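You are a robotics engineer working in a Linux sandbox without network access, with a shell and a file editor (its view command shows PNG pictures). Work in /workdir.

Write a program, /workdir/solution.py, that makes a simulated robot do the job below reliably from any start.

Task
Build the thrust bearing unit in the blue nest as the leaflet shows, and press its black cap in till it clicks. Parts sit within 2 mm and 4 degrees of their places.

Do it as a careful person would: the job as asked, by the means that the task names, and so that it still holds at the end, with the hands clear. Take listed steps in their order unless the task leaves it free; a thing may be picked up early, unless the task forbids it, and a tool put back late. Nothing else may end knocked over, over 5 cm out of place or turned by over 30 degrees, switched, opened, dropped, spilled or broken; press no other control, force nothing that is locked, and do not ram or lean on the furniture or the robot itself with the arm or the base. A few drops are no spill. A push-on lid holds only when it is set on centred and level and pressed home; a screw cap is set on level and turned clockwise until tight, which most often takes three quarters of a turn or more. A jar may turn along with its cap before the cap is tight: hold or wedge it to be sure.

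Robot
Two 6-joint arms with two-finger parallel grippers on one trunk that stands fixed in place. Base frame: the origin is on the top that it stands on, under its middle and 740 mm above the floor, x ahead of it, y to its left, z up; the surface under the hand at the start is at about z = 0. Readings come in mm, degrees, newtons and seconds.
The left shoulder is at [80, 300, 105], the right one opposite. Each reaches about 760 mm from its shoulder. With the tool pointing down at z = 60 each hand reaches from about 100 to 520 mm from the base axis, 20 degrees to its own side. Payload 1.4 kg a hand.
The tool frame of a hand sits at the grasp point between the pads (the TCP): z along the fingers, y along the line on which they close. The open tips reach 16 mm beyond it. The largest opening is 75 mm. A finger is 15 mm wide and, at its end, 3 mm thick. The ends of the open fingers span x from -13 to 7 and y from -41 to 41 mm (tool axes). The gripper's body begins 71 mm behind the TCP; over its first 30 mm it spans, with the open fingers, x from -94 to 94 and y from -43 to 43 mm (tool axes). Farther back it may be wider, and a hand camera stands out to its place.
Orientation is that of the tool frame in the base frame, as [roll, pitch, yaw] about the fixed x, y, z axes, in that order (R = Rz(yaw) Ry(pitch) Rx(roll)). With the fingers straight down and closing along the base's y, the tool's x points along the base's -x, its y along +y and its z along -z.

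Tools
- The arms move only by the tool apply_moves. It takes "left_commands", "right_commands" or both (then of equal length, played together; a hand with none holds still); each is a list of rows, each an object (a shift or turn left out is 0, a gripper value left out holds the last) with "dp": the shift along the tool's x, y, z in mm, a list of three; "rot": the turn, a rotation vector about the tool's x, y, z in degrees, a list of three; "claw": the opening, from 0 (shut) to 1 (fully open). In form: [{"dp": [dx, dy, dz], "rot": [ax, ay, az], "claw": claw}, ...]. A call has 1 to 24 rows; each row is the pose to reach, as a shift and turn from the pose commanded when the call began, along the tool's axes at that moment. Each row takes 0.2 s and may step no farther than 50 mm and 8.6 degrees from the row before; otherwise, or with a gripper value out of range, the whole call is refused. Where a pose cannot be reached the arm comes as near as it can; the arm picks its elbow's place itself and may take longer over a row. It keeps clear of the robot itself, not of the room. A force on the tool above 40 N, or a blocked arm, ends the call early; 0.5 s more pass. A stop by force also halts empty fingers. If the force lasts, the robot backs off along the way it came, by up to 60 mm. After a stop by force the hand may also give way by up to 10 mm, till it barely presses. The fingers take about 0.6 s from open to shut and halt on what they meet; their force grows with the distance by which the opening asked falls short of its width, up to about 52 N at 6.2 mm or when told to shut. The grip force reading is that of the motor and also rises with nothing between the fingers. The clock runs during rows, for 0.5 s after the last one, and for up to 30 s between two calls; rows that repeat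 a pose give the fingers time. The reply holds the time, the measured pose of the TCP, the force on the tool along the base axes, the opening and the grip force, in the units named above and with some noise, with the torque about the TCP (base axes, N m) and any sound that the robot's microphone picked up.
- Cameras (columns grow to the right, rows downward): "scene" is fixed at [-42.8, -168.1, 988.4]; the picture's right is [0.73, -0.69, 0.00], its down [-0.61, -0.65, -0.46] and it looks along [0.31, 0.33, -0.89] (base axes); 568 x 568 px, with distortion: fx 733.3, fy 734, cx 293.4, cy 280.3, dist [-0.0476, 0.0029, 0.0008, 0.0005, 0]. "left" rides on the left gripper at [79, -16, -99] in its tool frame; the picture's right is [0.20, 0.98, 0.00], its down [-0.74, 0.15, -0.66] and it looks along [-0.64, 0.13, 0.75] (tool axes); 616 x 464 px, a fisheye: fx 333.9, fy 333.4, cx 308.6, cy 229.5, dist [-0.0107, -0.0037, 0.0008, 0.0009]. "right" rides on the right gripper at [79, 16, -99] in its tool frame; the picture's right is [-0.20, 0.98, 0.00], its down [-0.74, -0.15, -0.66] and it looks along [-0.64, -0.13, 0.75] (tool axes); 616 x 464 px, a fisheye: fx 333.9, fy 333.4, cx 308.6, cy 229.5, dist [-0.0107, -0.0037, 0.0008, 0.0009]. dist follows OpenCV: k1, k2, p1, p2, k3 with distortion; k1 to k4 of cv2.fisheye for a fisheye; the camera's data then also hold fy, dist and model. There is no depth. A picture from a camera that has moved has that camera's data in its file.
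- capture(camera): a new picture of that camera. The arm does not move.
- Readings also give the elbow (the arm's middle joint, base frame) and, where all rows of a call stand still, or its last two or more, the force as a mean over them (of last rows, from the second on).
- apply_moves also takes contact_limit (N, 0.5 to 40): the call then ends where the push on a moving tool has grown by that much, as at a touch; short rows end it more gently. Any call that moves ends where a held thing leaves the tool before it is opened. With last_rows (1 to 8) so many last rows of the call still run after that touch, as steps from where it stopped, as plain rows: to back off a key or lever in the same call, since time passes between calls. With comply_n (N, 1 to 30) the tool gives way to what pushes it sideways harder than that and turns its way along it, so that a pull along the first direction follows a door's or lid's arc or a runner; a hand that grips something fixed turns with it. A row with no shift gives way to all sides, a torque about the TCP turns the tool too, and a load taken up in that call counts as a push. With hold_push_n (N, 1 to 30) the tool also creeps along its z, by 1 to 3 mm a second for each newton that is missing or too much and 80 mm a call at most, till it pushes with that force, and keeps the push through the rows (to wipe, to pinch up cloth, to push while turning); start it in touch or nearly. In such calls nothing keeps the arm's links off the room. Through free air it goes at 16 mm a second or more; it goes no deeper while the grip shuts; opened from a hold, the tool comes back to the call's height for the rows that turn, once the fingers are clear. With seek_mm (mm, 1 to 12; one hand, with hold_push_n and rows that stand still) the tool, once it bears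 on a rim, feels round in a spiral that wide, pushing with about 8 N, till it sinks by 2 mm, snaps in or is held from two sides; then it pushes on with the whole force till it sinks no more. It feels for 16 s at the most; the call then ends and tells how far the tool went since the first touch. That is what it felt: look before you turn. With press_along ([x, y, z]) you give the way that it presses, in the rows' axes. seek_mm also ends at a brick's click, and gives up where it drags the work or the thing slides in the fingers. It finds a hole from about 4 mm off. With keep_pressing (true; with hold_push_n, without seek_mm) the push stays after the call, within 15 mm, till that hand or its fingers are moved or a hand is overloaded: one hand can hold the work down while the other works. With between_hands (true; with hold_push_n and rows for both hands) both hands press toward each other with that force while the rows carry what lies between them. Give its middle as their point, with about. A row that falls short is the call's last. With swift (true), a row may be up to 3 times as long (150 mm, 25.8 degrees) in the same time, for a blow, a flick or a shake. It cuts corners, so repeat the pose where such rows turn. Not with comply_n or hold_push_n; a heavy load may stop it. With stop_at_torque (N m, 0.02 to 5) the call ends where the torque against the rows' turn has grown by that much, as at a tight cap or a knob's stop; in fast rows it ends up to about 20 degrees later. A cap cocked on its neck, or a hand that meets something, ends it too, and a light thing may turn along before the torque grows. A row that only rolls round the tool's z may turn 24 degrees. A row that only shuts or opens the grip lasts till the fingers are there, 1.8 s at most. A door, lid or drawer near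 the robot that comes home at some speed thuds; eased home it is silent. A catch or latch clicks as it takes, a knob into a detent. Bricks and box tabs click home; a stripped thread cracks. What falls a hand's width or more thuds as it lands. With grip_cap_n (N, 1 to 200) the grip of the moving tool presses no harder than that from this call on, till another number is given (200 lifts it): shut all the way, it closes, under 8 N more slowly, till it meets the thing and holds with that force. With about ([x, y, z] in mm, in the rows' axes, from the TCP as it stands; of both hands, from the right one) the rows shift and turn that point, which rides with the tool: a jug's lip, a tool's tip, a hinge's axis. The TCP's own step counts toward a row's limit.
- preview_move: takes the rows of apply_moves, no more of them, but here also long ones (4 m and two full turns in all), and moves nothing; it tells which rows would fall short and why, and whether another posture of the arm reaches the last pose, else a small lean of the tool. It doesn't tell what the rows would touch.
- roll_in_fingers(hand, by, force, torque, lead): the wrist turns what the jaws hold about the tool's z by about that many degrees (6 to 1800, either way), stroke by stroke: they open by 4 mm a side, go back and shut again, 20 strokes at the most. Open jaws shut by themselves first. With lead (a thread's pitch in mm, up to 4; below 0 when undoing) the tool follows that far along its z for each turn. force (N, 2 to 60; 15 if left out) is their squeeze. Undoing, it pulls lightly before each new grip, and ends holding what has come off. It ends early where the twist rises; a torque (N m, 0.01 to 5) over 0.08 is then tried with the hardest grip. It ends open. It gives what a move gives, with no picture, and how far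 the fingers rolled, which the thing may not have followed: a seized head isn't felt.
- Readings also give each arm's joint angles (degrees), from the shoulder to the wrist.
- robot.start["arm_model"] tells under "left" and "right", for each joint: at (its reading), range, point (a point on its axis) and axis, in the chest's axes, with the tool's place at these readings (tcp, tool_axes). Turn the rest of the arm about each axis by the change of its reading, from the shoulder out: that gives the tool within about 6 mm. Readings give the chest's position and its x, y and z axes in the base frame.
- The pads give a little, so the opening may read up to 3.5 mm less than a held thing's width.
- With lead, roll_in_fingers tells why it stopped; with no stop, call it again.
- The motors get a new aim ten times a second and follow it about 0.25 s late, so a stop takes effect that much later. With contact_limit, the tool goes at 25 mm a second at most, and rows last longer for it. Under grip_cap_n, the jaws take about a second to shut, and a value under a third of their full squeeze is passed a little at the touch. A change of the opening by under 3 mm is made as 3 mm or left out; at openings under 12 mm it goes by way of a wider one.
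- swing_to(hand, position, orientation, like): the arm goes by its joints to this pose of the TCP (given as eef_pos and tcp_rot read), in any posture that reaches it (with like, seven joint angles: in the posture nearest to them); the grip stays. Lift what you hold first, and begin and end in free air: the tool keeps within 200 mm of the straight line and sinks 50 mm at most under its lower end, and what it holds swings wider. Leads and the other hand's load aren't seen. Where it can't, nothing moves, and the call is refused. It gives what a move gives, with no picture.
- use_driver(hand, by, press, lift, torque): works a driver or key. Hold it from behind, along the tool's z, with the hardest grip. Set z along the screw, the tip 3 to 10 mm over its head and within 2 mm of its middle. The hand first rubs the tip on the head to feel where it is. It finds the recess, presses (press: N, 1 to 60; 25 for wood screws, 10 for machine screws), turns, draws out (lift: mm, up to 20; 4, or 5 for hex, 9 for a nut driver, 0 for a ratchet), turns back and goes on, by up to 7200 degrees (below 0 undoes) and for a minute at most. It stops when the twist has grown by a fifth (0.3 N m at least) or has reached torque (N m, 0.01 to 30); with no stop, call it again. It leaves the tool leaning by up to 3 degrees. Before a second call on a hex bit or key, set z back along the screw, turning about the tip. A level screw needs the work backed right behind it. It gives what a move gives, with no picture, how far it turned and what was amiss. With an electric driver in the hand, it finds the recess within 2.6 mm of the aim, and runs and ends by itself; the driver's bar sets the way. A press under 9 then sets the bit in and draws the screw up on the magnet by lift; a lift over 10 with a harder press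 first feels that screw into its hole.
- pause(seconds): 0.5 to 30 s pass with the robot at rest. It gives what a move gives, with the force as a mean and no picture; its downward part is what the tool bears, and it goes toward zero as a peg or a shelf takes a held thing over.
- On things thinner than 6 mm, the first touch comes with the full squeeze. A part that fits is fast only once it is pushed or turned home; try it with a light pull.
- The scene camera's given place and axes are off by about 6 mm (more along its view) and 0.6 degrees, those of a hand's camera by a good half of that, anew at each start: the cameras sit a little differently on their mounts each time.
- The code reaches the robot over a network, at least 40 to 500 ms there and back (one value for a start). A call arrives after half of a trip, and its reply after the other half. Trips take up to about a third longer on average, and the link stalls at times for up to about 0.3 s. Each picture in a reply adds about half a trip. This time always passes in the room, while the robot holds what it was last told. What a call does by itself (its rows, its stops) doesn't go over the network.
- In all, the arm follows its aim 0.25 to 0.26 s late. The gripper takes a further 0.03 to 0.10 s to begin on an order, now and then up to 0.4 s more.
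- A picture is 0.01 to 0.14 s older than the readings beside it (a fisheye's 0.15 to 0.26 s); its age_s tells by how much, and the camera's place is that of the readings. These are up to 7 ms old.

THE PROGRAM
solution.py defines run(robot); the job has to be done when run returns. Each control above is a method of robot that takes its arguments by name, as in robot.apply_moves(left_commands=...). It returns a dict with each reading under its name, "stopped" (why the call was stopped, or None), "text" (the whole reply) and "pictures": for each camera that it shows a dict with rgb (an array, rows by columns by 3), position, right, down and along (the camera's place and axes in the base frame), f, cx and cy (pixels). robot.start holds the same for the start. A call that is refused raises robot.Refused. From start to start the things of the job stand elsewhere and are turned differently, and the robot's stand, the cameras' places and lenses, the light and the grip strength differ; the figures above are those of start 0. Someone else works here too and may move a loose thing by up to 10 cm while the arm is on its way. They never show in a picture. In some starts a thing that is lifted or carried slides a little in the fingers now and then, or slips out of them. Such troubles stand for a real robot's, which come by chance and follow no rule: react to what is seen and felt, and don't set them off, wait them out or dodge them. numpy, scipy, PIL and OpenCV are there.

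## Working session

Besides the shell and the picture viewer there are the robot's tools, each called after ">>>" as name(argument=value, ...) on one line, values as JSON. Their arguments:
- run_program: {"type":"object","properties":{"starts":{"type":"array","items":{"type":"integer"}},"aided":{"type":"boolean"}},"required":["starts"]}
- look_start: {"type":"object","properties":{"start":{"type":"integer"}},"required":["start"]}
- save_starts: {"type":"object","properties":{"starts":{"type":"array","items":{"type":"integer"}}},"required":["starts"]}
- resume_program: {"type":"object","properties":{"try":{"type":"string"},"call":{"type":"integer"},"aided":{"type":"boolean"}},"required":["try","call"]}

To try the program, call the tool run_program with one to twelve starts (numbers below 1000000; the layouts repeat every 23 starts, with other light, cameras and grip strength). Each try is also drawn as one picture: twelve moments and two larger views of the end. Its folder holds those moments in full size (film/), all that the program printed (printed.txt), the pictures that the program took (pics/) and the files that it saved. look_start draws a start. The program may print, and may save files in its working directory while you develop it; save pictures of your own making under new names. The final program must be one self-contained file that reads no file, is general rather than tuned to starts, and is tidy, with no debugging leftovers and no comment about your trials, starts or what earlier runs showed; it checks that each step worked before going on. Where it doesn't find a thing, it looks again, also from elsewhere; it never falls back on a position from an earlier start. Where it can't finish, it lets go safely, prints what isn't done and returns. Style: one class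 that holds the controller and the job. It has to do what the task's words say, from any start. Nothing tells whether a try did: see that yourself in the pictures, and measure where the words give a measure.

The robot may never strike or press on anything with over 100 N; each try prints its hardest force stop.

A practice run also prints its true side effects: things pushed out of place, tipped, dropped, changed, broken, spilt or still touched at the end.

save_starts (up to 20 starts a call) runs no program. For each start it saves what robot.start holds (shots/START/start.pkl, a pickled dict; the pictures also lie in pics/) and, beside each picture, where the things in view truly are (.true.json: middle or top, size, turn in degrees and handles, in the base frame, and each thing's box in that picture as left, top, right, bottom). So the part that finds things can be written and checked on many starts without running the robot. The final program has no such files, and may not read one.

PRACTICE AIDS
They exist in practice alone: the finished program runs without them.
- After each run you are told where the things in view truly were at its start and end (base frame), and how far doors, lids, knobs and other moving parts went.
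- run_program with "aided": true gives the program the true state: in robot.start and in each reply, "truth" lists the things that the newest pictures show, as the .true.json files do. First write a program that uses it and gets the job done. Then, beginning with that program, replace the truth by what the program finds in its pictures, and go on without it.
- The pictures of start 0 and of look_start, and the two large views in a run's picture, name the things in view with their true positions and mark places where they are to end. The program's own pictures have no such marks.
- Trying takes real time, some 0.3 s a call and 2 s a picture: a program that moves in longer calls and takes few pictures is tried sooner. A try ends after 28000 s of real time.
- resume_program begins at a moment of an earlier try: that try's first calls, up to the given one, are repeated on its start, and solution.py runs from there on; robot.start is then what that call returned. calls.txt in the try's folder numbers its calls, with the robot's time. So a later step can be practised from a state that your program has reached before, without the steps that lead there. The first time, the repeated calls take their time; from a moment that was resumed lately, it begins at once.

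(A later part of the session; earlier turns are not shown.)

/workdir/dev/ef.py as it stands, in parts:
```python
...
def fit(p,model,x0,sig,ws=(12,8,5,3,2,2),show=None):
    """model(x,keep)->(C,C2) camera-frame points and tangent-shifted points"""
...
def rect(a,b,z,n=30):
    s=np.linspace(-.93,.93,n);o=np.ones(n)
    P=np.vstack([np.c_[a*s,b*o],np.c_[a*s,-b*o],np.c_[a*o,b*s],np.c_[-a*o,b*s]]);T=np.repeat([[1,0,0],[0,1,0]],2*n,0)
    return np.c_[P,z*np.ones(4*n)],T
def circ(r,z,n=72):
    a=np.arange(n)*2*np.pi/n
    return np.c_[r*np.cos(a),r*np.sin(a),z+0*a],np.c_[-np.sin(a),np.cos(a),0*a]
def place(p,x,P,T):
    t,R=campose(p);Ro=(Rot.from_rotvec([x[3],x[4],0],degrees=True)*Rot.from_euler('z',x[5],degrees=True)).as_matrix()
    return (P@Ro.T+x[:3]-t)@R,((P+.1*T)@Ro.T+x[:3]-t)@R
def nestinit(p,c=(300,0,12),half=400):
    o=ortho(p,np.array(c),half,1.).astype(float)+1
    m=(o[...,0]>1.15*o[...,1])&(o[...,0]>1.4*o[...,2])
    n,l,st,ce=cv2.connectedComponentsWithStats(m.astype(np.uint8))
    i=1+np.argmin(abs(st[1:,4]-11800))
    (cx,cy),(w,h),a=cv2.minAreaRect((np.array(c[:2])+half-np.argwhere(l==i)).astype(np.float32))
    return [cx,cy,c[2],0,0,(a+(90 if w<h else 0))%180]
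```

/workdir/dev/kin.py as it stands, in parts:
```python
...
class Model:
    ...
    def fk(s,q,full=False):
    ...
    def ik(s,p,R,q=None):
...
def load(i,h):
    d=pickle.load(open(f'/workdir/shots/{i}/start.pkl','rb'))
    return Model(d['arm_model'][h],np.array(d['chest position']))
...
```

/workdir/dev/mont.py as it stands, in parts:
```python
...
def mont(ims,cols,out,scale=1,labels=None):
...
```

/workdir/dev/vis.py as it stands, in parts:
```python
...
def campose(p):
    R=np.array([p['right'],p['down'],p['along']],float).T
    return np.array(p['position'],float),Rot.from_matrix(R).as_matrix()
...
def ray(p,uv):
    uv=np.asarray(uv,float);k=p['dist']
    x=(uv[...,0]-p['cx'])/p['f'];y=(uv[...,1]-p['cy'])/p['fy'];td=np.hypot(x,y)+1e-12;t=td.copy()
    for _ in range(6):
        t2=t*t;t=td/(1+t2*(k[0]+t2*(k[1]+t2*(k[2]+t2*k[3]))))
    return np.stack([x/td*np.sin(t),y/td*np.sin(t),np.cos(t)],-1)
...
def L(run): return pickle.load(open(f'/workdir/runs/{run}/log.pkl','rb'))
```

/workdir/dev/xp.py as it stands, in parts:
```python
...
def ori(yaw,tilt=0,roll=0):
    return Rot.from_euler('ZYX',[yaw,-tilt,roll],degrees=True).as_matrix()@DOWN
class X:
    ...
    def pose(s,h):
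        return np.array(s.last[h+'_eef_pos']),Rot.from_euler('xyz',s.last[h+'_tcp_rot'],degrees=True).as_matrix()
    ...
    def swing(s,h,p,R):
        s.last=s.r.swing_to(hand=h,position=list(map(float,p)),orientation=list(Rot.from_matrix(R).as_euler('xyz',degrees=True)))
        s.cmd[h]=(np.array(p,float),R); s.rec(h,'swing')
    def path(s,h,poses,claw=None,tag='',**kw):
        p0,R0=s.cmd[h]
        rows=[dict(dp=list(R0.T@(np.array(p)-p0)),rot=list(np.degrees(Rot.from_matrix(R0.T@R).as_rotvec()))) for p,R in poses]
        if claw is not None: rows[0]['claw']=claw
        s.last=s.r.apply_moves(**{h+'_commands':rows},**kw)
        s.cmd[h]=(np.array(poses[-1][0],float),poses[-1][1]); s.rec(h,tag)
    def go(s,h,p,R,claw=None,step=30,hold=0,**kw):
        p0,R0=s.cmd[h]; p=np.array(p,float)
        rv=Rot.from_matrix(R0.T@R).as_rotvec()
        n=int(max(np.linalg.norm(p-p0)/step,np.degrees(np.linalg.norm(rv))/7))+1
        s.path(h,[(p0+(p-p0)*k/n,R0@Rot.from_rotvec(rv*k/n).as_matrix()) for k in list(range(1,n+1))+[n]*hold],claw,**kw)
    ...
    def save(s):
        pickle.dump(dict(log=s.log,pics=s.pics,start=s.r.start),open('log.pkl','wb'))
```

```bash
cd /workdir/dev; cat > a4.py <<'E'
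from ef import *
import sys
show=[]
for run in ['006_start10','006_start33']:
  D=L(run)
  for k,P in enumerate(D['pics']):
    if P['tag'] not in('nest','lash'): continue
    p=P['pic']
    try: x0=nestinit(p,(281,5,12),90)+[62,47.7,31]
    except Exception: continue
    x0[:3]=[279,-5 if P['h']=='right' else 5,6];x0[5]=90
    def f(x):
        A=[rect(x[6],x[7],0),circ(x[8],0)]
        return place(p,x,np.vstack([a[0] for a in A]),np.vstack([a[1] for a in A]))
    x,sd,fr=fit(p,lambda x:f,x0,[50,50,20,5,5,20,.001,.1,.1],(30,20,12,8,5,3))
    x,sd,fr=fit(p,lambda x:f,x,[50,50,20,5,5,20,.001,1,1],(3,2,2),show)
    t,R=campose(p);Ro=Rot.from_rotvec([x[3],x[4],0],degrees=True).as_matrix()@Rot.from_euler('z',x[5]-90,degrees=True).as_matrix()
    tcp=np.array(P['r'][P['h']+'_eef_pos']);Rt=Rot.from_euler('xyz',P['r'][P['h']+'_tcp_rot'],degrees=True).as_matrix()
    print(k,P['h'],P['tag'],x,round(sd,2),round(fr,2),'tcp err',Ro.T@(tcp-x[:3])+[281,5,12]-tcp,'rot tool',Rt.T@Rot.from_matrix(Ro.T).as_rotvec(degrees=True))
mont([show[i] for i in (0,3,8,11,25,38)],3,'v.png')
E
python3 a4.py
```

```text
9 right nest [281.68  -6.57   6.47  -0.45   2.52  90.16  62.    47.82  30.54] 0.25 0.86 tcp err [-3.55 11.07  5.35] rot tool [-0.26 -2.54 -0.21]
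10 right nest [280.23  -3.93   8.7    0.03   2.34  90.42  62.    47.62  30.16] 0.19 0.59 tcp err [-2.9   8.98  3.37] rot tool [ 2.33  0.09 -0.46]
11 right nest [282.73  -8.52   7.96  -0.33   2.7   89.74  62.    48.44  30.83] 0.22 0.71 tcp err [-6.15 12.99  4.28] rot tool [ 0.46 -2.64 -0.54]
12 right nest [280.7   -6.76   6.81  -0.15   2.83  90.24  62.    47.86  30.71] 0.24 0.86 tcp err [-2.84 11.67  4.31] rot tool [ 0.56 -2.79 -0.08]
13 right nest [278.04  -5.32   9.4   -0.19   2.4   89.77  62.    47.68  30.5 ] 0.2 0.72 tcp err [-2.42  9.88  2.62] rot tool [ 2.24  0.21 -0.91]
14 right nest [281.18  -4.74   8.05  -0.3    2.17  90.04  62.    47.93  30.7 ] 0.3 0.71 tcp err [-2.95  9.35  4.03] rot tool [ 1.95 -0.93 -0.37]
15 right nest [280.12  -8.51   8.26  -0.3    2.09  89.93  62.    47.94  30.67] 0.26 0.76 tcp err [-3.76 12.83  3.61] rot tool [ 0.97 -1.86 -0.27]
16 right nest [279.99  -7.27   8.5   -0.21   2.48  89.69  62.    47.94  30.83] 0.23 0.77 tcp err [-2.94 11.93  3.57] rot tool [ 2.44 -0.22 -0.5 ]
17 right nest [282.68 -10.06   8.5   -0.64   2.49  89.96  62.    47.86  30.59] 0.21 0.89 tcp err [-6.14 13.9   2.42] rot tool [ 0.42 -2.53  0.13]
18 right nest [282.84  -8.12   7.49   0.06   2.86  90.23  62.    48.05  30.36] 0.41 0.86 tcp err [-6.32 13.3   3.6 ] rot tool [ 2.84 -0.4   0.1 ]
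19 right lash [281.92  -7.48   9.33  -0.26   2.36  89.67  62.    47.64  30.85] 0.22 0.81 tcp err [-3.21 12.12  1.93] rot tool [ 1.67 -1.67 -0.37]
20 right lash [281.57  -6.81   9.01  -0.14   2.26  89.89  62.    47.72  30.8 ] 0.29 0.79 tcp err [-2.69 11.63  2.17] rot tool [ 1.66 -1.53 -0.14]
21 right lash [281.28  -7.01   9.48  -0.32   2.59  89.74  62.    47.79  30.86] 0.19 0.76 tcp err [-2.68 11.63  1.7 ] rot tool [ 1.83 -1.86 -0.3 ]
22 right lash [281.55  -7.     9.26  -0.25   2.41  89.85  62.    47.73  30.9 ] 0.21 0.78 tcp err [-2.82 11.71  1.9 ] rot tool [ 1.7  -1.71 -0.19]
23 left nest [278.61   0.62   9.25  -0.18  -2.55  89.34  62.    48.02  31.46] 0.26 0.64 tcp err [5.65 4.   3.4 ] rot tool [ 0.72  2.46 -0.62]
24 left nest [280.74  -3.06   9.71   0.41   2.25  89.3   62.    47.79  30.95] 0.14 0.77 tcp err [-1.61  7.84  0.54] rot tool [-2.09 -1.08 -0.43]
25 left nest [277.09   0.81   9.69   0.22  -3.19  89.76  62.    47.48  31.61] 0.24 0.59 tcp err [8.52 4.35 4.43] rot tool [ 2.11  2.38 -0.41]
26 left nest [280.86   0.63  10.48  -0.02   2.3   89.77  62.    48.37  30.36] 0.11 0.76 tcp err [-3.76  4.33  1.46] rot tool [-1.29 -1.9  -0.18]
27 left nest [279.83   3.68  10.27  -0.78   2.77  89.94  62.    47.71  30.76] 0.13 0.85 tcp err [-3.23  0.03 -0.66] rot tool [-0.28 -2.86 -0.22]
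28 left nest [274.57   1.77  13.21  -0.74  -1.89  89.35  62.    47.48  31.4 ] 0.32 0.51 tcp err [ 7.67  2.82 -1.4 ] rot tool [-1.03  1.85  0.14]
29 left nest [277.43   1.3    8.42  -0.48  -3.71  89.55  62.    47.62  31.18] 0.22 0.58 tcp err [10.3   2.52  6.3 ] rot tool [-0.61  3.67 -0.61]
30 left nest [278.05   1.59  10.8    0.09  -1.81  89.79  62.    47.91  31.39] 0.3 0.57 tcp err [5.03 3.44 1.78] rot tool [ 0.85  1.61 -0.14]
31 left nest [277.19  -4.97  10.72   0.35   1.86  89.36  62.    47.58  30.8 ] 0.24 0.64 tcp err [ 1.9   9.86 -0.06] rot tool [-1.85 -0.74 -0.08]
32 left nest [278.    -2.84  13.64   0.58   1.64  89.66  62.    47.63  30.  ] 0.12 0.57 tcp err [ 0.52  8.76 -1.41] rot tool [-1.47 -0.97  0.26]
33 left lash [277.66   0.58  10.56  -0.11  -1.33  89.97  62.    48.16  31.21] 0.33 0.56 tcp err [4.35 4.33 2.08] rot tool [ 0.6   1.19 -0.02]
34 left lash [276.08  -0.59  11.32  -0.1   -1.1   89.7   62.    48.11  30.93] 0.34 0.54 tcp err [5.9  5.37 1.17] rot tool [ 0.49  1.   -0.28]
35 left lash [277.63   0.31  10.82  -0.16  -1.32  89.94  62.    48.12  31.29] 0.3 0.56 tcp err [4.47 4.53 1.78] rot tool [ 0.55  1.22 -0.04]
36 left lash [276.12  -0.83  11.22  -0.22  -1.86  89.7   62.    47.72  30.94] 0.31 0.51 tcp err [6.35 5.53 1.58] rot tool [ 0.78  1.71 -0.26]
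9 right nest [281.33  -6.68  12.53  -0.12   2.73  90.11  62.    47.89  30.95] 0.13 0.86 tcp err [-3.2  11.57 -0.81] rot tool [ 0.05 -2.71 -0.39]
10 right nest [279.91  -5.97  15.21  -0.17   2.52  90.32  62.    47.42  30.14] 0.17 0.62 tcp err [-2.63 10.71 -3.08] rot tool [ 2.47 -0.14 -0.59]
11 right nest [281.86  -8.34  14.16  -0.03   2.72  89.63  62.    48.41  30.49] 0.16 0.78 tcp err [-4.98 13.32 -1.89] rot tool [ 0.71 -2.55 -0.74]
12 right nest [280.46  -6.26  13.24  -0.11   3.    90.08  62.    47.87  30.89] 0.15 0.86 tcp err [-2.48 11.18 -2.05] rot tool [ 0.6  -2.93 -0.26]
13 right nest [279.7   -7.54  17.09  -0.62   2.66  89.74  62.    47.37  30.11] 0.12 0.77 tcp err [-4.34 11.22 -5.09] rot tool [ 2.53 -0.16 -1.05]
14 right nest [281.63  -5.28  14.43  -0.29   2.62  90.    62.    47.96  30.64] 0.19 0.71 tcp err [-3.71  9.94 -2.39] rot tool [ 2.37 -1.04 -0.5 ]
15 right nest [280.08  -8.42  14.39   0.31   2.37  89.77  62.    47.77  30.45] 0.21 0.81 tcp err [-4.08 13.99 -3.07] rot tool [ 1.57 -1.73 -0.57]
16 right nest [281.25  -7.88  16.19  -0.31   2.95  89.67  62.    47.64  30.16] 0.13 0.76 tcp err [-4.67 12.41 -4.08] rot tool [ 2.91 -0.32 -0.59]
17 right nest [275.92  -9.49  16.07   1.9   -1.93  92.33  62.    47.63  31.25] 0.27 0.58 tcp err [10.03 18.45 -4.68] rot tool [1.59 2.79 1.58]
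18 right nest [283.01  -7.91  13.95  -0.04   3.07  89.97  62.    48.06  30.3 ] 0.21 0.87 tcp err [-6.48 12.84 -2.95] rot tool [ 3.01 -0.59 -0.16]
19 right lash [283.13  -6.85  15.33  -0.27   2.94  89.49  62.    47.85  30.86] 0.15 0.79 tcp err [-4.59 11.41 -4.48] rot tool [ 2.12 -2.05 -0.55]
20 right lash [282.62  -6.32  15.54  -0.33   2.71  89.7   62.    47.73  30.82] 0.11 0.8 tcp err [-3.93 10.92 -4.6 ] rot tool [ 1.88 -1.97 -0.37]
21 right lash [283.52  -6.54  15.86  -0.4    2.85  89.42  62.    47.72  30.96] 0.15 0.81 tcp err [-4.91 10.98 -4.88] rot tool [ 1.96 -2.1  -0.62]
22 right lash [282.38  -5.94  15.19  -0.15   1.94  89.83  62.    47.58  30.57] 0.18 0.81 tcp err [-3.04 10.75 -3.96] rot tool [ 1.41 -1.34 -0.2 ]
23 left nest [269.57   0.53  22.93  -2.76   0.53  86.89  62.    48.2   31.3 ] 0.19 0.6 tcp err [ 16.46   1.16 -15.91] rot tool [-3.03  0.96 -2.74]
24 left nest [281.01   1.48  14.83   0.41   1.42  88.71  62.    47.76  30.74] 0.2 0.7 tcp err [ 0.07  2.27 -4.17] rot tool [-1.51 -0.59 -1.11]
25 left nest [273.51   4.11  15.47   0.61  -3.29  89.21  62.    47.81  31.64] 0.3 0.6 tcp err [12.4  1.  -0. ] rot tool [ 2.44  2.14 -1.12]
26 left nest [278.91   4.92  15.39   0.43   1.78  89.06  62.    48.27  30.29] 0.17 0.8 tcp err [ 0.41  0.49 -3.35] rot tool [-0.96 -1.56 -0.94]
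27 left nest [271.19   3.28  20.93  -2.25   1.11  88.4   62.    48.54  31.35] 0.29 0.63 tcp err [ 10.47  -2.46 -12.69] rot tool [-2.18 -1.23 -1.6 ]
28 left nest [263.71  -0.16  19.82  -0.4   -0.79  88.33  62.    47.99  31.07] 0.43 0.48 tcp err [18.75  4.75 -7.97] rot tool [-1.06  1.05 -1.17]
29 left nest [273.91   3.3   14.17  -0.3   -4.2   88.75  62.    47.66  31.51] 0.22 0.56 tcp err [14.98 -0.06  2.17] rot tool [-0.31  4.11 -1.52]
30 left nest [275.11   4.79  15.37   0.49  -3.43  89.19  62.    47.69  31.44] 0.28 0.55 tcp err [10.    0.27 -1.01] rot tool [ 2.02  2.82 -0.8 ]
31 left nest [279.11   0.2   15.51  -0.2    0.68  89.26  62.    47.34  30.05] 0.28 0.62 tcp err [ 2.    3.69 -4.56] rot tool [-0.86  0.04 -0.55]
32 left nest [280.15   2.04  16.94   0.83   0.28  89.6   62.    47.36  29.88] 0.16 0.54 tcp err [ 0.93  3.99 -4.05] rot tool [-0.24 -0.9  -0.25]
33 left lash [276.02   3.51  15.45   0.08  -3.11  89.27  62.    47.83  31.18] 0.24 0.55 tcp err [ 8.05  0.93 -0.66] rot tool [ 1.85  2.5  -0.74]
34 left lash [275.6    1.85  15.02   1.56  -3.54  89.84  62.    47.94  31.63] 0.36 0.57 tcp err [7.82 3.99 1.92] rot tool [ 3.32  1.98 -0.19]
35 left lash [274.16   3.38  15.65  -0.27  -3.2   88.96  62.    47.7   31.47] 0.23 0.49 tcp err [ 8.98  0.55 -0.84] rot tool [ 1.68  2.81 -0.82]
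36 left lash [274.39   1.72  14.78   1.44  -3.46  89.98  62.    47.74  31.71] 0.26 0.54 tcp err [7.63 3.68 2.23] rot tool [3.19 1.95 0.17]
```

View /workdir/dev/v.png

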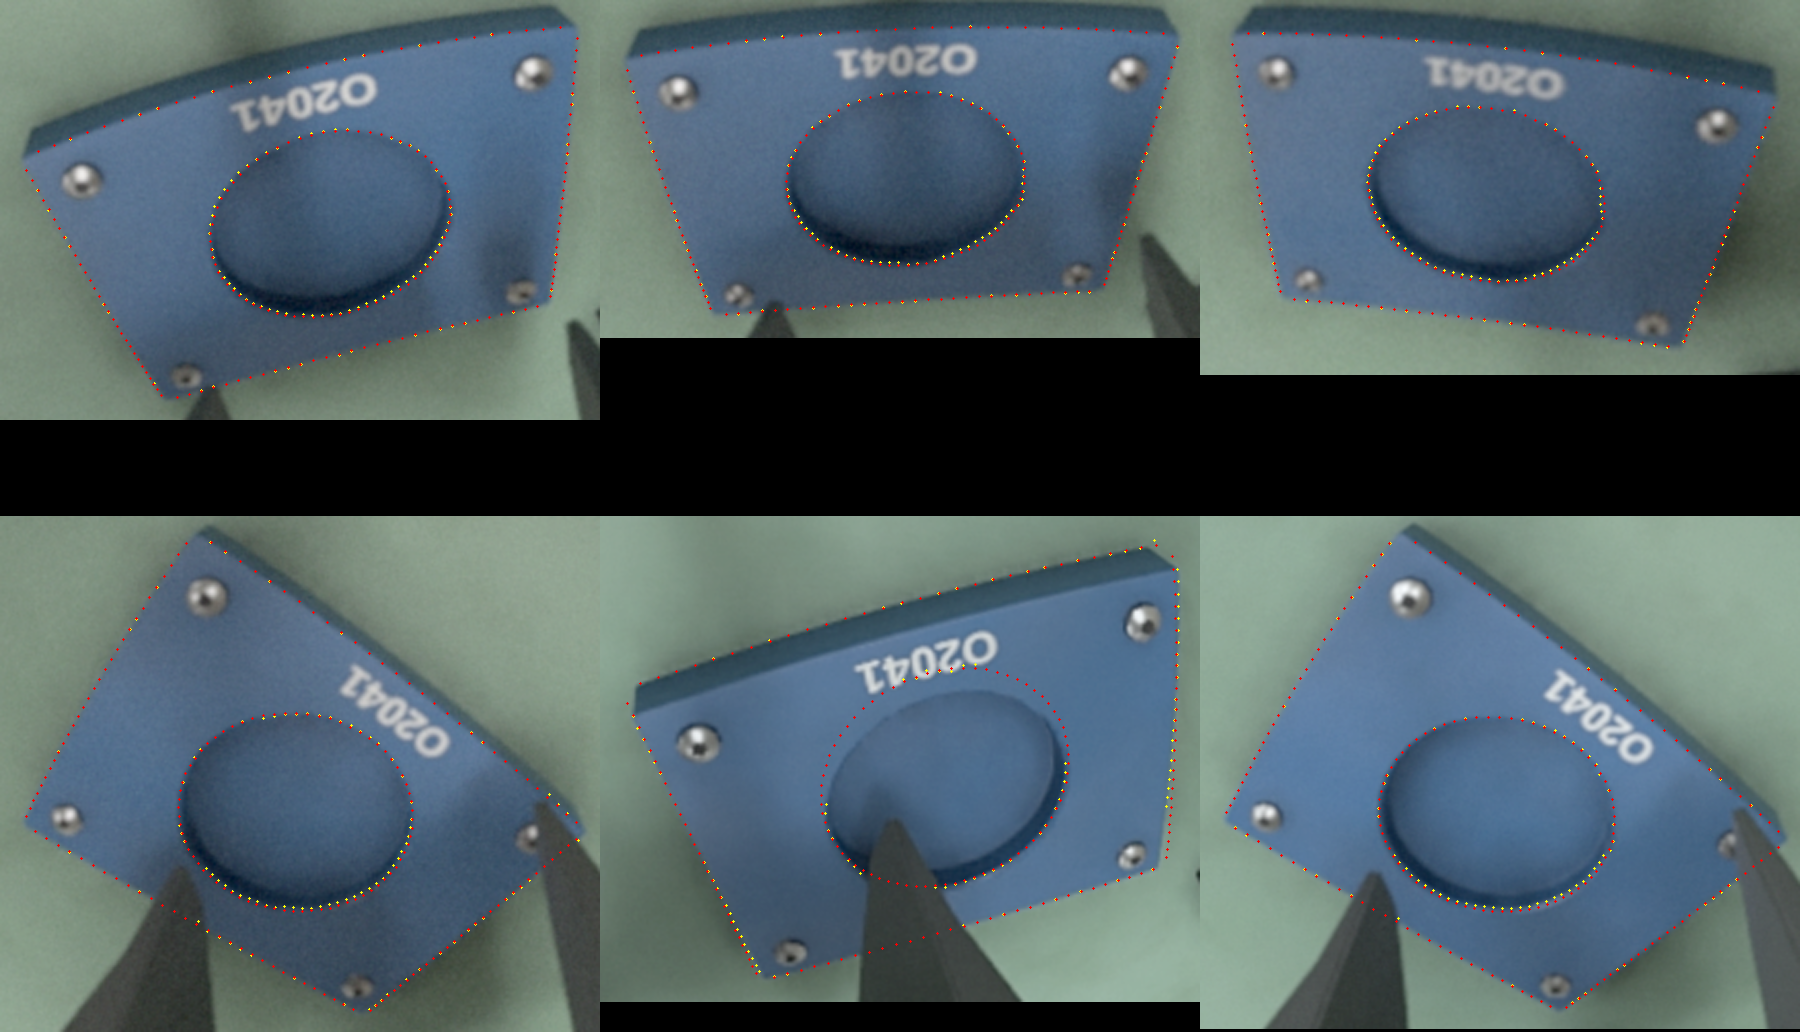

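```bash
cd /workdir/dev; cat > a5.py <<'E'
from ef import *
import json
def lp(f):
    p=json.load(open(f+'.json'));p['rgb']=cv2.imread(f+'.png')[...,::-1].copy();return p
def visible(P,cam,solids):
    d=cam-P;d/=np.linalg.norm(d,axis=1)[:,None]
    Q=P[:,None]+d[:,None]*np.arange(1.5,70,.5)[None,:,None]
    r=np.hypot(Q[...,0],Q[...,1]);z=Q[...,2];hid=np.zeros(len(P),bool)
    for r0,r1,z0,z1 in solids: hid|=((r>r0)&(r<r1)&(z>z0)&(z<z1)).any(1)
    return ~hid
def revfit(p,x0,sig,shape,ws,show):
    def model(x):
        t,R=campose(p);Ro=Rot.from_rotvec([x[3],x[4],0],degrees=True).as_matrix()
        cs,sol=shape(x[6:])
        v=visible(np.vstack([circ(*c)[0] for c in cs]),Ro.T@(t-x[:3]),sol)
        def f(x):
            A=[circ(*c) for c in shape(x[6:])[0]]
            return place(p,x,np.vstack([a[0] for a in A])[v],np.vstack([a[1] for a in A])[v])
        return f
    return fit(p,model,x0,sig,ws,show)
def init(p,u,v,wpx,dia,z):
    t,R=campose(p);a=ray(p,[u-wpx/2,v]);b=ray(p,[u+wpx/2,v])
    c=t+R@ray(p,[u,v])*dia/np.linalg.norm(a-b)*1.02
    return list(c-[0,0,z])+[0,2.5,0]
cup=lambda s:([(29.5,26.7),(s[0],26.7),(s[0]-.3,s[1]),(29.7,.3)],[(s[0],29.7,0,26.7),(-1,29.7,0,s[1])])
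wash=lambda s:([(24.7,4.2),(24.7,.3),(s[0],4.2)],[(s[0],24.7,0.3,4.2)])
cage=lambda s:([(24.4,5),(24.4,s[1]),(s[0],5)],[(s[0],24.4,s[1],5)])
cap=lambda s:([(28.3,s[0]),(28.3,s[1]),(s[2],s[0]),(s[2],s[3]),(s[4],33),(s[5],0.5)],[(-1,28.3,s[1],s[0]),(-1,s[2],s[0],s[3]),(-1,s[4],0,33),(-1,s[5],0,s[1])])
if __name__=='__main__':
  show=[];d='../runs/003_start10/pics/'
  D=L('006_start10');E=L('006_start33')
  for p,ini,sh,s0 in [(lp(d+'006_right'),(302,142,121,60,27),cup,[25.6,5]),(lp(d+'009_right'),(298,133,128,60,27),cup,[25.6,5]),
    (lp(d+'041_left'),(301,152,99,50,4),wash,[15.5]),(lp(d+'045_left'),(308,145,122,50,4),wash,[15.5]),(lp(d+'048_left'),(308,170,96,49,5),cage,[15.5,1]),(lp(d+'045_left'),(494,95,145,49,5),cage,[15.5,1]),
    (lp(d+'017_right'),(302,140,107,57,18),cap,[18,15,15,31,13,14.5]),(lp(d+'020_right'),(287,110,129,57,18),cap,[18,15,15,31,13,14.5]),(E['pics'][8]['pic'],(288,172,116,57,18),cap,[18,15,15,31,13,14.5])]:
    best=None
    for k in range(12):
        x0=np.array(init(p,*ini)+s0);x0[:3]+=np.random.default_rng(k).normal(size=3)*1.2
        r=revfit(p,x0,[30,30,30,.1,.1,.001]+[.05]*len(s0),sh,(5,3,2),None)
        r=revfit(p,r[0],[30,30,30,1,1,.001]+[1]*len(s0),sh,(3,2,2),None)
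        if best is None or r[2]>best[2]: best=r
    x,sd,fr=revfit(p,best[0],[30,30,30,1,1,.001]+[1]*len(s0),sh,(2,2),show)
    print(x,round(sd,2),round(fr,2))
  mont(show,3,'v.png')
E
python3 a5.py
```

```text
[ 204.57 -213.74   -5.66    0.7     1.02   -0.     24.86    4.67] 0.59 0.71
[ 210.21 -212.16  -16.67   -0.73    2.47    0.     25.21    4.86] 1.16 0.37
[331.61 200.99  19.03  -0.83   1.96   0.    15.2 ] 0.28 0.84
[335.38 200.08  19.6   -0.99   2.02  -0.    15.5 ] 0.32 0.75
[295.14 268.95  19.99  -0.61   2.35   0.    14.95   1.26] 0.25 0.8
[299.61 267.6   20.56  -0.66   1.97  -0.    14.96   1.76] 0.2 0.96
[ 331.24 -180.96   -7.27    0.76    3.55   -0.     19.07   14.67   16.02   30.02   13.76   14.5 ] 0.39 0.71
[ 335.21 -179.24   -8.59    0.8     1.91    0.     18.11   15.71   15.57   30.36   13.21   14.54] 0.38 0.73
[ 335.8  -179.68   -4.78    0.38    3.19    0.     18.68   14.98   15.97   30.39   13.82   14.62] 0.3 0.76
```

View /workdir/dev/v.png

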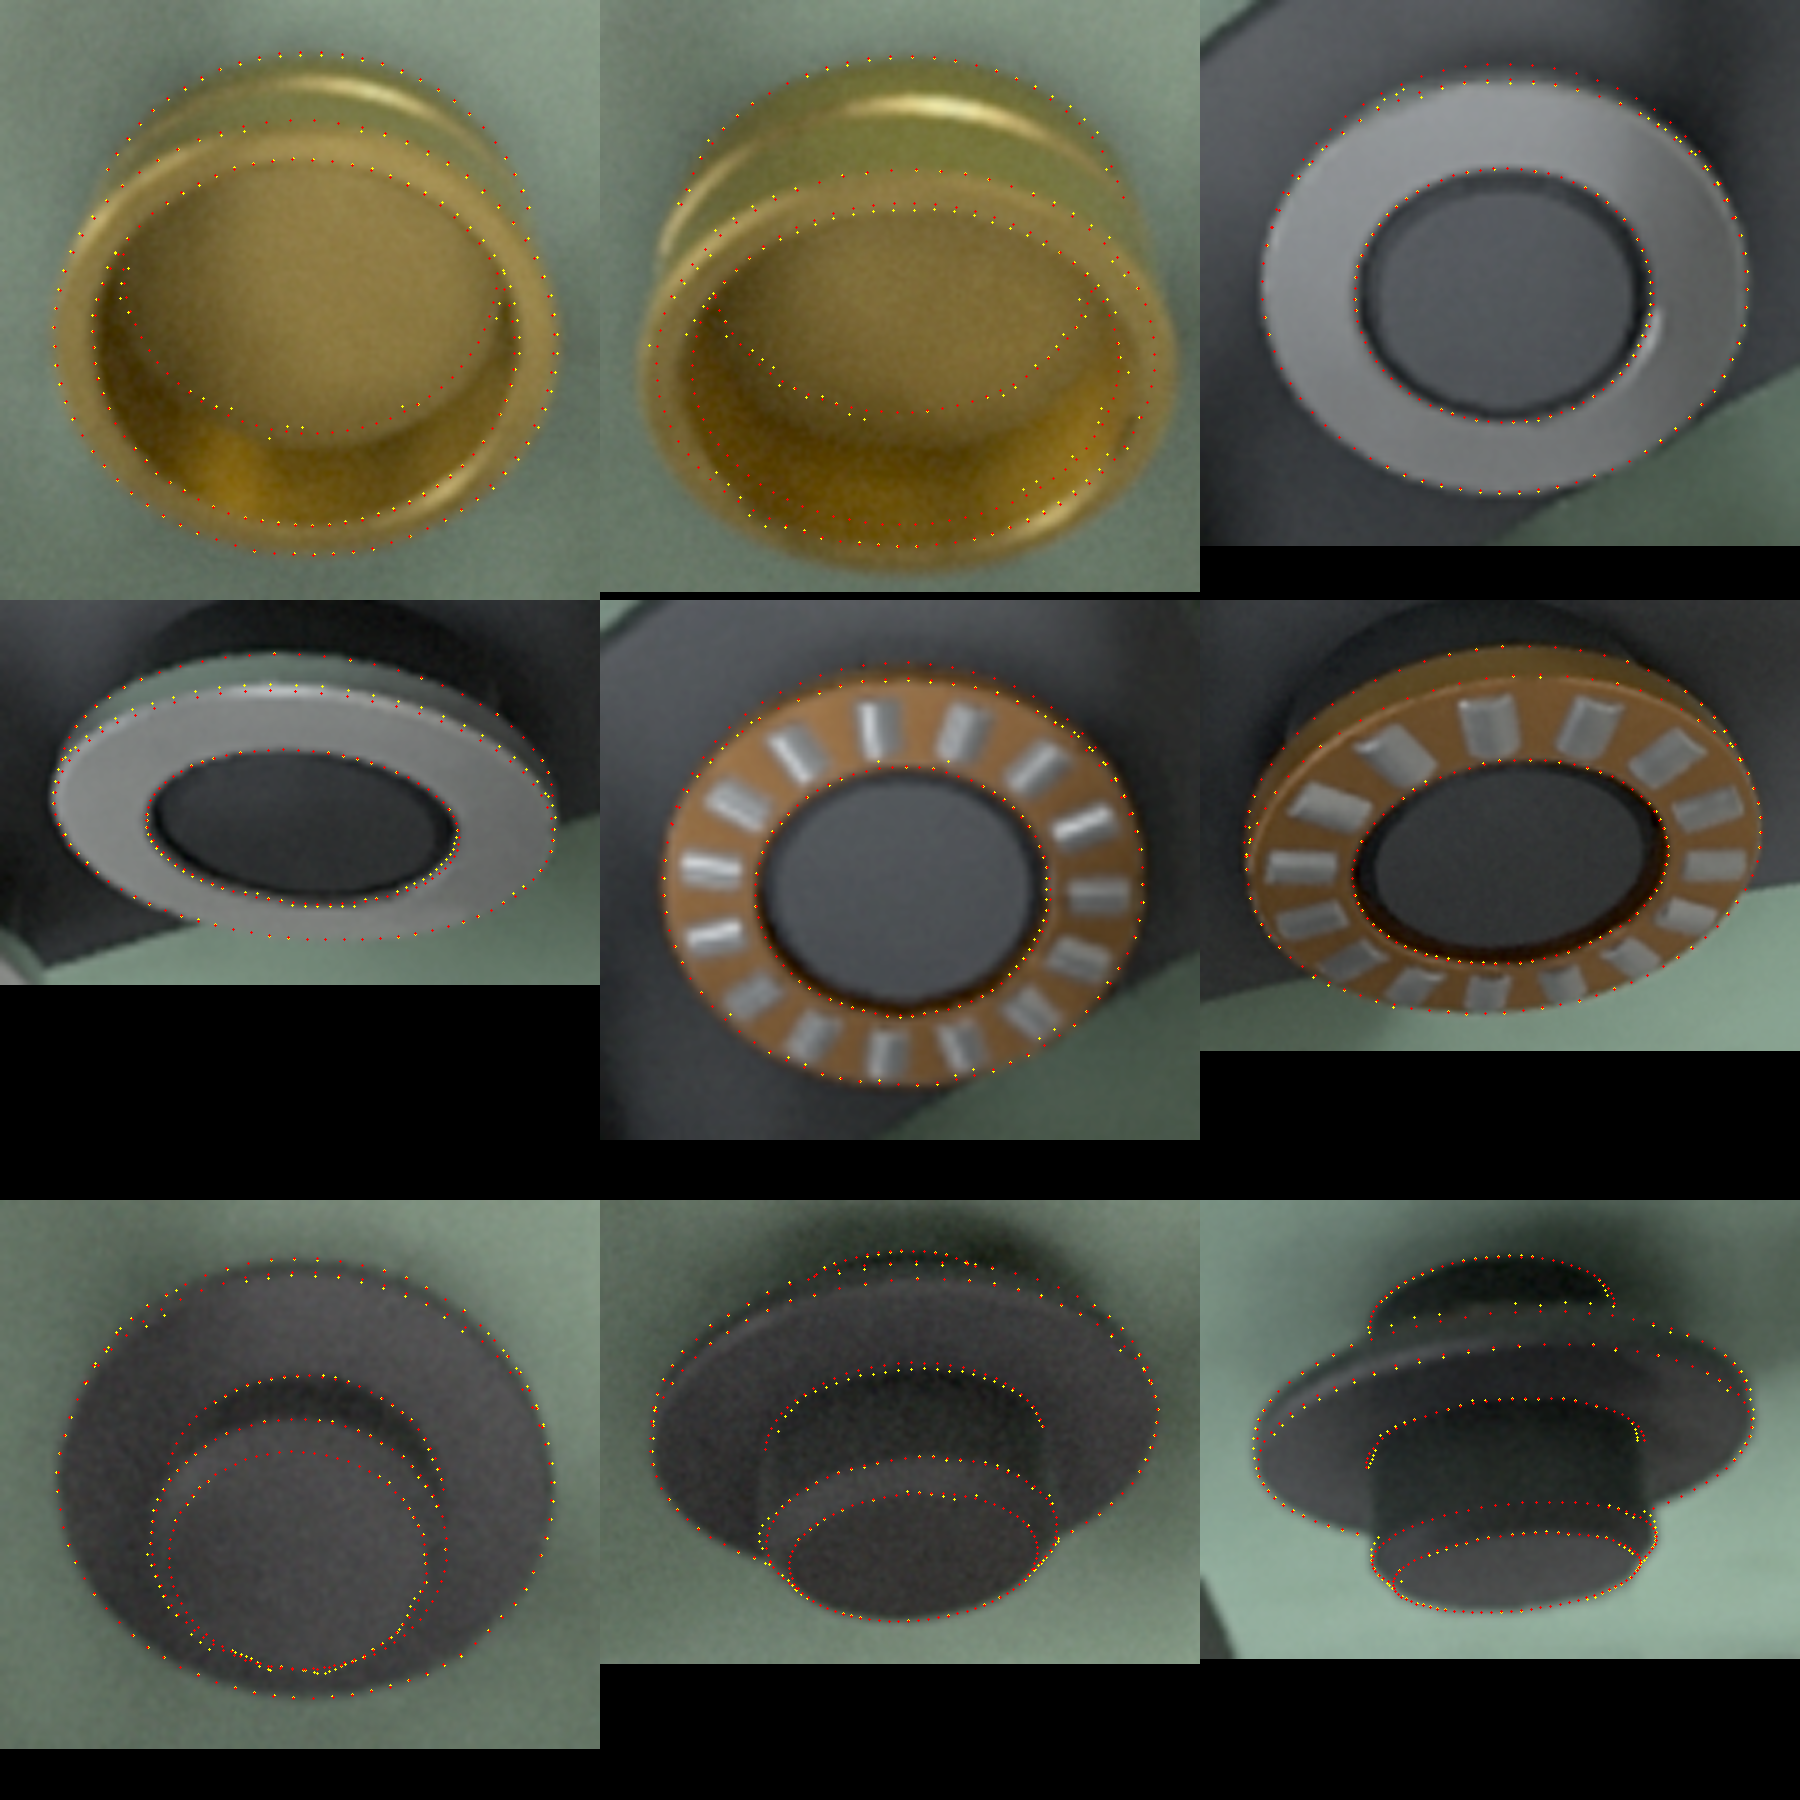

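```bash
cd /workdir; cat > solution.py <<'E'
import sys; sys.path.insert(0,'/workdir/dev')
from xp import *
def run(robot):
    x=X(robot); rng=np.random.default_rng(int(robot.start['pictures']['scene']['f']))
    d=np.array([.55,1.4,1.1,1.3,1.1,0.8])
    for h,p,R in (('right',[290,-30,80],ori(48)),('right',[230,-400,70],ori(-20)),('right',[470,-450,70],ori(-20,10)),('left',[280,100,80],ori(-30))):
        m=x.m[h]
        x.swing(h,p,R)
        for t in range(75):
            q=m.ik(*x.pose(h),x.q(h))[0]
            home=m.ik(np.array(p),R,q)[0]
            n=1+t%3
            a=d*rng.uniform(0.8,[2.8,2.2,2.0][n-1],6)*np.sign(home-q+rng.normal(size=6)*.7)*(rng.random(6)<0.55)
            x.path(h,[m.fk(q+a)]*n+[m.fk(q)],tag='P')
            x.log[-1].update(a=a,n=n,q0=q,site=tuple(p))
        for t in range(14):
            q=home+rng.choice([-1,1],6)*(d+rng.uniform(0.5,1.5,6))
            x.go(h,*m.fk(q),step=10,hold=2,tag='K');x.log[-1].update(site=tuple(p))
    x.save()
E
cat > dev/a6.py <<'E'
from xp import *
np.set_printoptions(precision=2,suppress=True,linewidth=200)
for run in sys.argv[1:]:
  D=pickle.load(open(f'../runs/{run}/log.pkl','rb'))
  M={h:Model(D['start']['arm_model'][h],np.array([0,0,105.])) for h in('left','right')}
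  for m in M.values(): m.R=Rot.from_matrix(m.R).as_matrix()
  K={};P={};pq=None
  for l in D['log']:
    m=M[l['h']];h=l['h']
    qc=m.ik(*l['cmd'],l['q'])[0]; qm=m.ik(*l['pose'],l['q'])[0]
    if l['tag']=='K':
        p,R,Pt,A=m.fk(qm,True);J=np.vstack([np.cross(A,p-Pt).T/1000,A.T])
        K.setdefault(l['site'],[]).append((qc-qm,-J.T@np.r_[l['r'][h+'_ft_force'],l['r'][h+'_moment']],qm-pq))
    if l['tag']=='P': P.setdefault((l['site'],l['n']),[]).append((l['a'],qm-l['q0']))
    pq=qm
  for k,v in K.items():
    v=np.array(v);print(run,k,'K Nm/rad',np.array([np.polyfit(np.radians(v[:,0,j]),v[:,1,j],1)[0] for j in range(6)]))
    print('   lag+',np.array([v[v[:,2,j]>1,0,j].mean() for j in range(6)]),'lag-',np.array([v[v[:,2,j]<-1,0,j].mean() for j in range(6)]))
  for k,v in P.items():
    v=np.array(v);s=''
    for j in range(5):
        a,y=v[:,0,j],v[:,1,j];u=abs(a)>0
        A=np.c_[a,np.sign(a),0*a+1][u];c=np.linalg.lstsq(A,y[u],rcond=None)[0]
        s+=f' | g{c[0]:.2f} d{-c[1]/c[0]:.2f} b{-c[2]/c[0]:+.2f} sd{np.std(A@c-y[u]):.2f}/{y[~u].std():.2f}'
    print(k[0][0],k[1],s)
E
```

```text
(no output)
```

>>> run_program(starts=[10,16])

```text
start 10: the program crashed; ended at 513 s after 308 calls; force stops 0; side effects: none; picture: runs/007_start10/film.png
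truly, at the start (base frame, mm): plated bearing cup middle [206.0, -210.0, 14.0], turned 174.0 degrees; bearing washer middle [366.0, 138.0, 24.0], turned -62.0 degrees; roller cage middle [295.0, 272.0, 25.0], turned -62.0 degrees; bearing washer middle [331.0, 205.0, 24.0], turned -62.0 degrees; dust cap middle [332.0, -177.0, 17.0], turned 162.0 degrees; peg board middle [331.0, 205.0, 13.0], turned -62.0 degrees; leaflet middle [588.0, -10.0, 133.0], turned -88.0 degrees
truly, at the end (base frame, mm): plated bearing cup middle [206.0, -210.0, 14.0], turned 174.0 degrees; bearing washer middle [366.0, 138.0, 24.0], turned -62.0 degrees; roller cage middle [295.0, 272.0, 25.0], turned -62.0 degrees; bearing washer middle [331.0, 205.0, 24.0], turned -62.0 degrees; dust cap middle [332.0, -177.0, 17.0], turned 162.0 degrees; peg board middle [331.0, 205.0, 13.0], turned -62.0 degrees; leaflet middle [588.0, -10.0, 133.0], turned -88.0 degrees
Traceback (most recent call last):
  File "solution.py", line 14, in run
    x.path(h,[m.fk(q+a)]*n+[m.fk(q)],tag='P')
    ~~~~~~^^^^^^^^^^^^^^^^^^^^^^^^^^^^^^^^^^^
  File "/workdir/dev/xp.py", line 25, in path
    s.last=s.r.apply_moves(**{h+'_commands':rows},**kw)
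           ~~~~~~~~~~~~~~~^^^^^^^^^^^^^^^^^^^^^^^^^^^^^
Refused: row 1 steps farther than a row can; nothing moved

start 16: the program crashed; ended at 49 s after 41 calls; force stops 0; side effects: none; picture: runs/007_start16/film.png
truly, at the start (base frame, mm): plated bearing cup middle [239.0, -87.0, 14.0], turned -15.0 degrees; bearing washer middle [393.0, 179.0, 24.0], turned -88.0 degrees; roller cage middle [387.0, 331.0, 25.0], turned -88.0 degrees; bearing washer middle [390.0, 255.0, 24.0], turned -88.0 degrees; dust cap middle [283.0, -222.0, 17.0], turned -23.0 degrees; peg board middle [390.0, 255.0, 13.0], turned -88.0 degrees; leaflet middle [594.0, 50.0, 133.0], turned -87.0 degrees
truly, at the end (base frame, mm): plated bearing cup middle [239.0, -87.0, 14.0], turned -15.0 degrees; bearing washer middle [393.0, 179.0, 24.0], turned -88.0 degrees; roller cage middle [387.0, 331.0, 25.0], turned -88.0 degrees; bearing washer middle [390.0, 255.0, 24.0], turned -88.0 degrees; dust cap middle [283.0, -222.0, 17.0], turned -23.0 degrees; peg board middle [390.0, 255.0, 13.0], turned -88.0 degrees; leaflet middle [594.0, 50.0, 133.0], turned -87.0 degrees
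Traceback (most recent call last):
  File "solution.py", line 14, in run
    x.path(h,[m.fk(q+a)]*n+[m.fk(q)],tag='P')
    ~~~~~~^^^^^^^^^^^^^^^^^^^^^^^^^^^^^^^^^^^
  File "/workdir/dev/xp.py", line 25, in path
    s.last=s.r.apply_moves(**{h+'_commands':rows},**kw)
           ~~~~~~~~~~~~~~~^^^^^^^^^^^^^^^^^^^^^^^^^^^^^
Refused: row 1 steps farther than a row can; nothing moved
```

```bash
cd /workdir/dev; python3 a6.py 007_start10 007_start16
```

```text
Traceback (most recent call last):
  File "/workdir/dev/a6.py", line 4, in <module>
    D=pickle.load(open(f'../runs/{run}/log.pkl','rb'))
                  ~~~~^^^^^^^^^^^^^^^^^^^^^^^^^^^^^^^
FileNotFoundError: [Errno 2] No such file or directory: '../runs/007_start10/log.pkl'
```

```bash
cd /workdir; python3 - <<'E'
s=open('solution.py').read()
s=s.replace("            x.path(h,[m.fk(q+a)]*n","""            while max(np.degrees(Rot.from_matrix(m.fk(q+a)[1].T@r).magnitude()) for r in (x.cmd[h][1],m.fk(q)[1]))>8.4: a[rng.integers(6)]=0
            x.path(h,[m.fk(q+a)]*n""")
open('solution.py','w').write(s)
E
```

```text
(no output)
```

>>> run_program(starts=[10,16], aided=true)

```text
start 10: the program ran to its end; ended at 603 s after 360 calls; force stops 0; side effects: none; picture: runs/008_start10/film.png
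truly, at the start (base frame, mm): plated bearing cup middle [206.0, -210.0, 14.0], turned 174.0 degrees; bearing washer middle [366.0, 138.0, 24.0], turned -62.0 degrees; roller cage middle [295.0, 272.0, 25.0], turned -62.0 degrees; bearing washer middle [331.0, 205.0, 24.0], turned -62.0 degrees; dust cap middle [332.0, -177.0, 17.0], turned 162.0 degrees; peg board middle [331.0, 205.0, 13.0], turned -62.0 degrees; leaflet middle [588.0, -10.0, 133.0], turned -88.0 degrees
truly, at the end (base frame, mm): plated bearing cup middle [206.0, -210.0, 14.0], turned 174.0 degrees; bearing washer middle [366.0, 138.0, 24.0], turned -62.0 degrees; roller cage middle [295.0, 272.0, 25.0], turned -62.0 degrees; bearing washer middle [331.0, 205.0, 24.0], turned -62.0 degrees; dust cap middle [332.0, -177.0, 17.0], turned 162.0 degrees; peg board middle [331.0, 205.0, 13.0], turned -62.0 degrees; leaflet middle [588.0, -10.0, 133.0], turned -88.0 degrees

start 16: the program ran to its end; ended at 469 s after 360 calls; force stops 0; side effects: none; picture: runs/008_start16/film.png
truly, at the start (base frame, mm): plated bearing cup middle [239.0, -87.0, 14.0], turned -15.0 degrees; bearing washer middle [393.0, 179.0, 24.0], turned -88.0 degrees; roller cage middle [387.0, 331.0, 25.0], turned -88.0 degrees; bearing washer middle [390.0, 255.0, 24.0], turned -88.0 degrees; dust cap middle [283.0, -222.0, 17.0], turned -23.0 degrees; peg board middle [390.0, 255.0, 13.0], turned -88.0 degrees; leaflet middle [594.0, 50.0, 133.0], turned -87.0 degrees
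truly, at the end (base frame, mm): plated bearing cup middle [239.0, -87.0, 14.0], turned -15.0 degrees; bearing washer middle [393.0, 179.0, 24.0], turned -88.0 degrees; roller cage middle [387.0, 331.0, 25.0], turned -88.0 degrees; bearing washer middle [390.0, 255.0, 24.0], turned -88.0 degrees; dust cap middle [283.0, -222.0, 17.0], turned -23.0 degrees; peg board middle [390.0, 255.0, 13.0], turned -88.0 degrees; leaflet middle [594.0, 50.0, 133.0], turned -87.0 degrees
```

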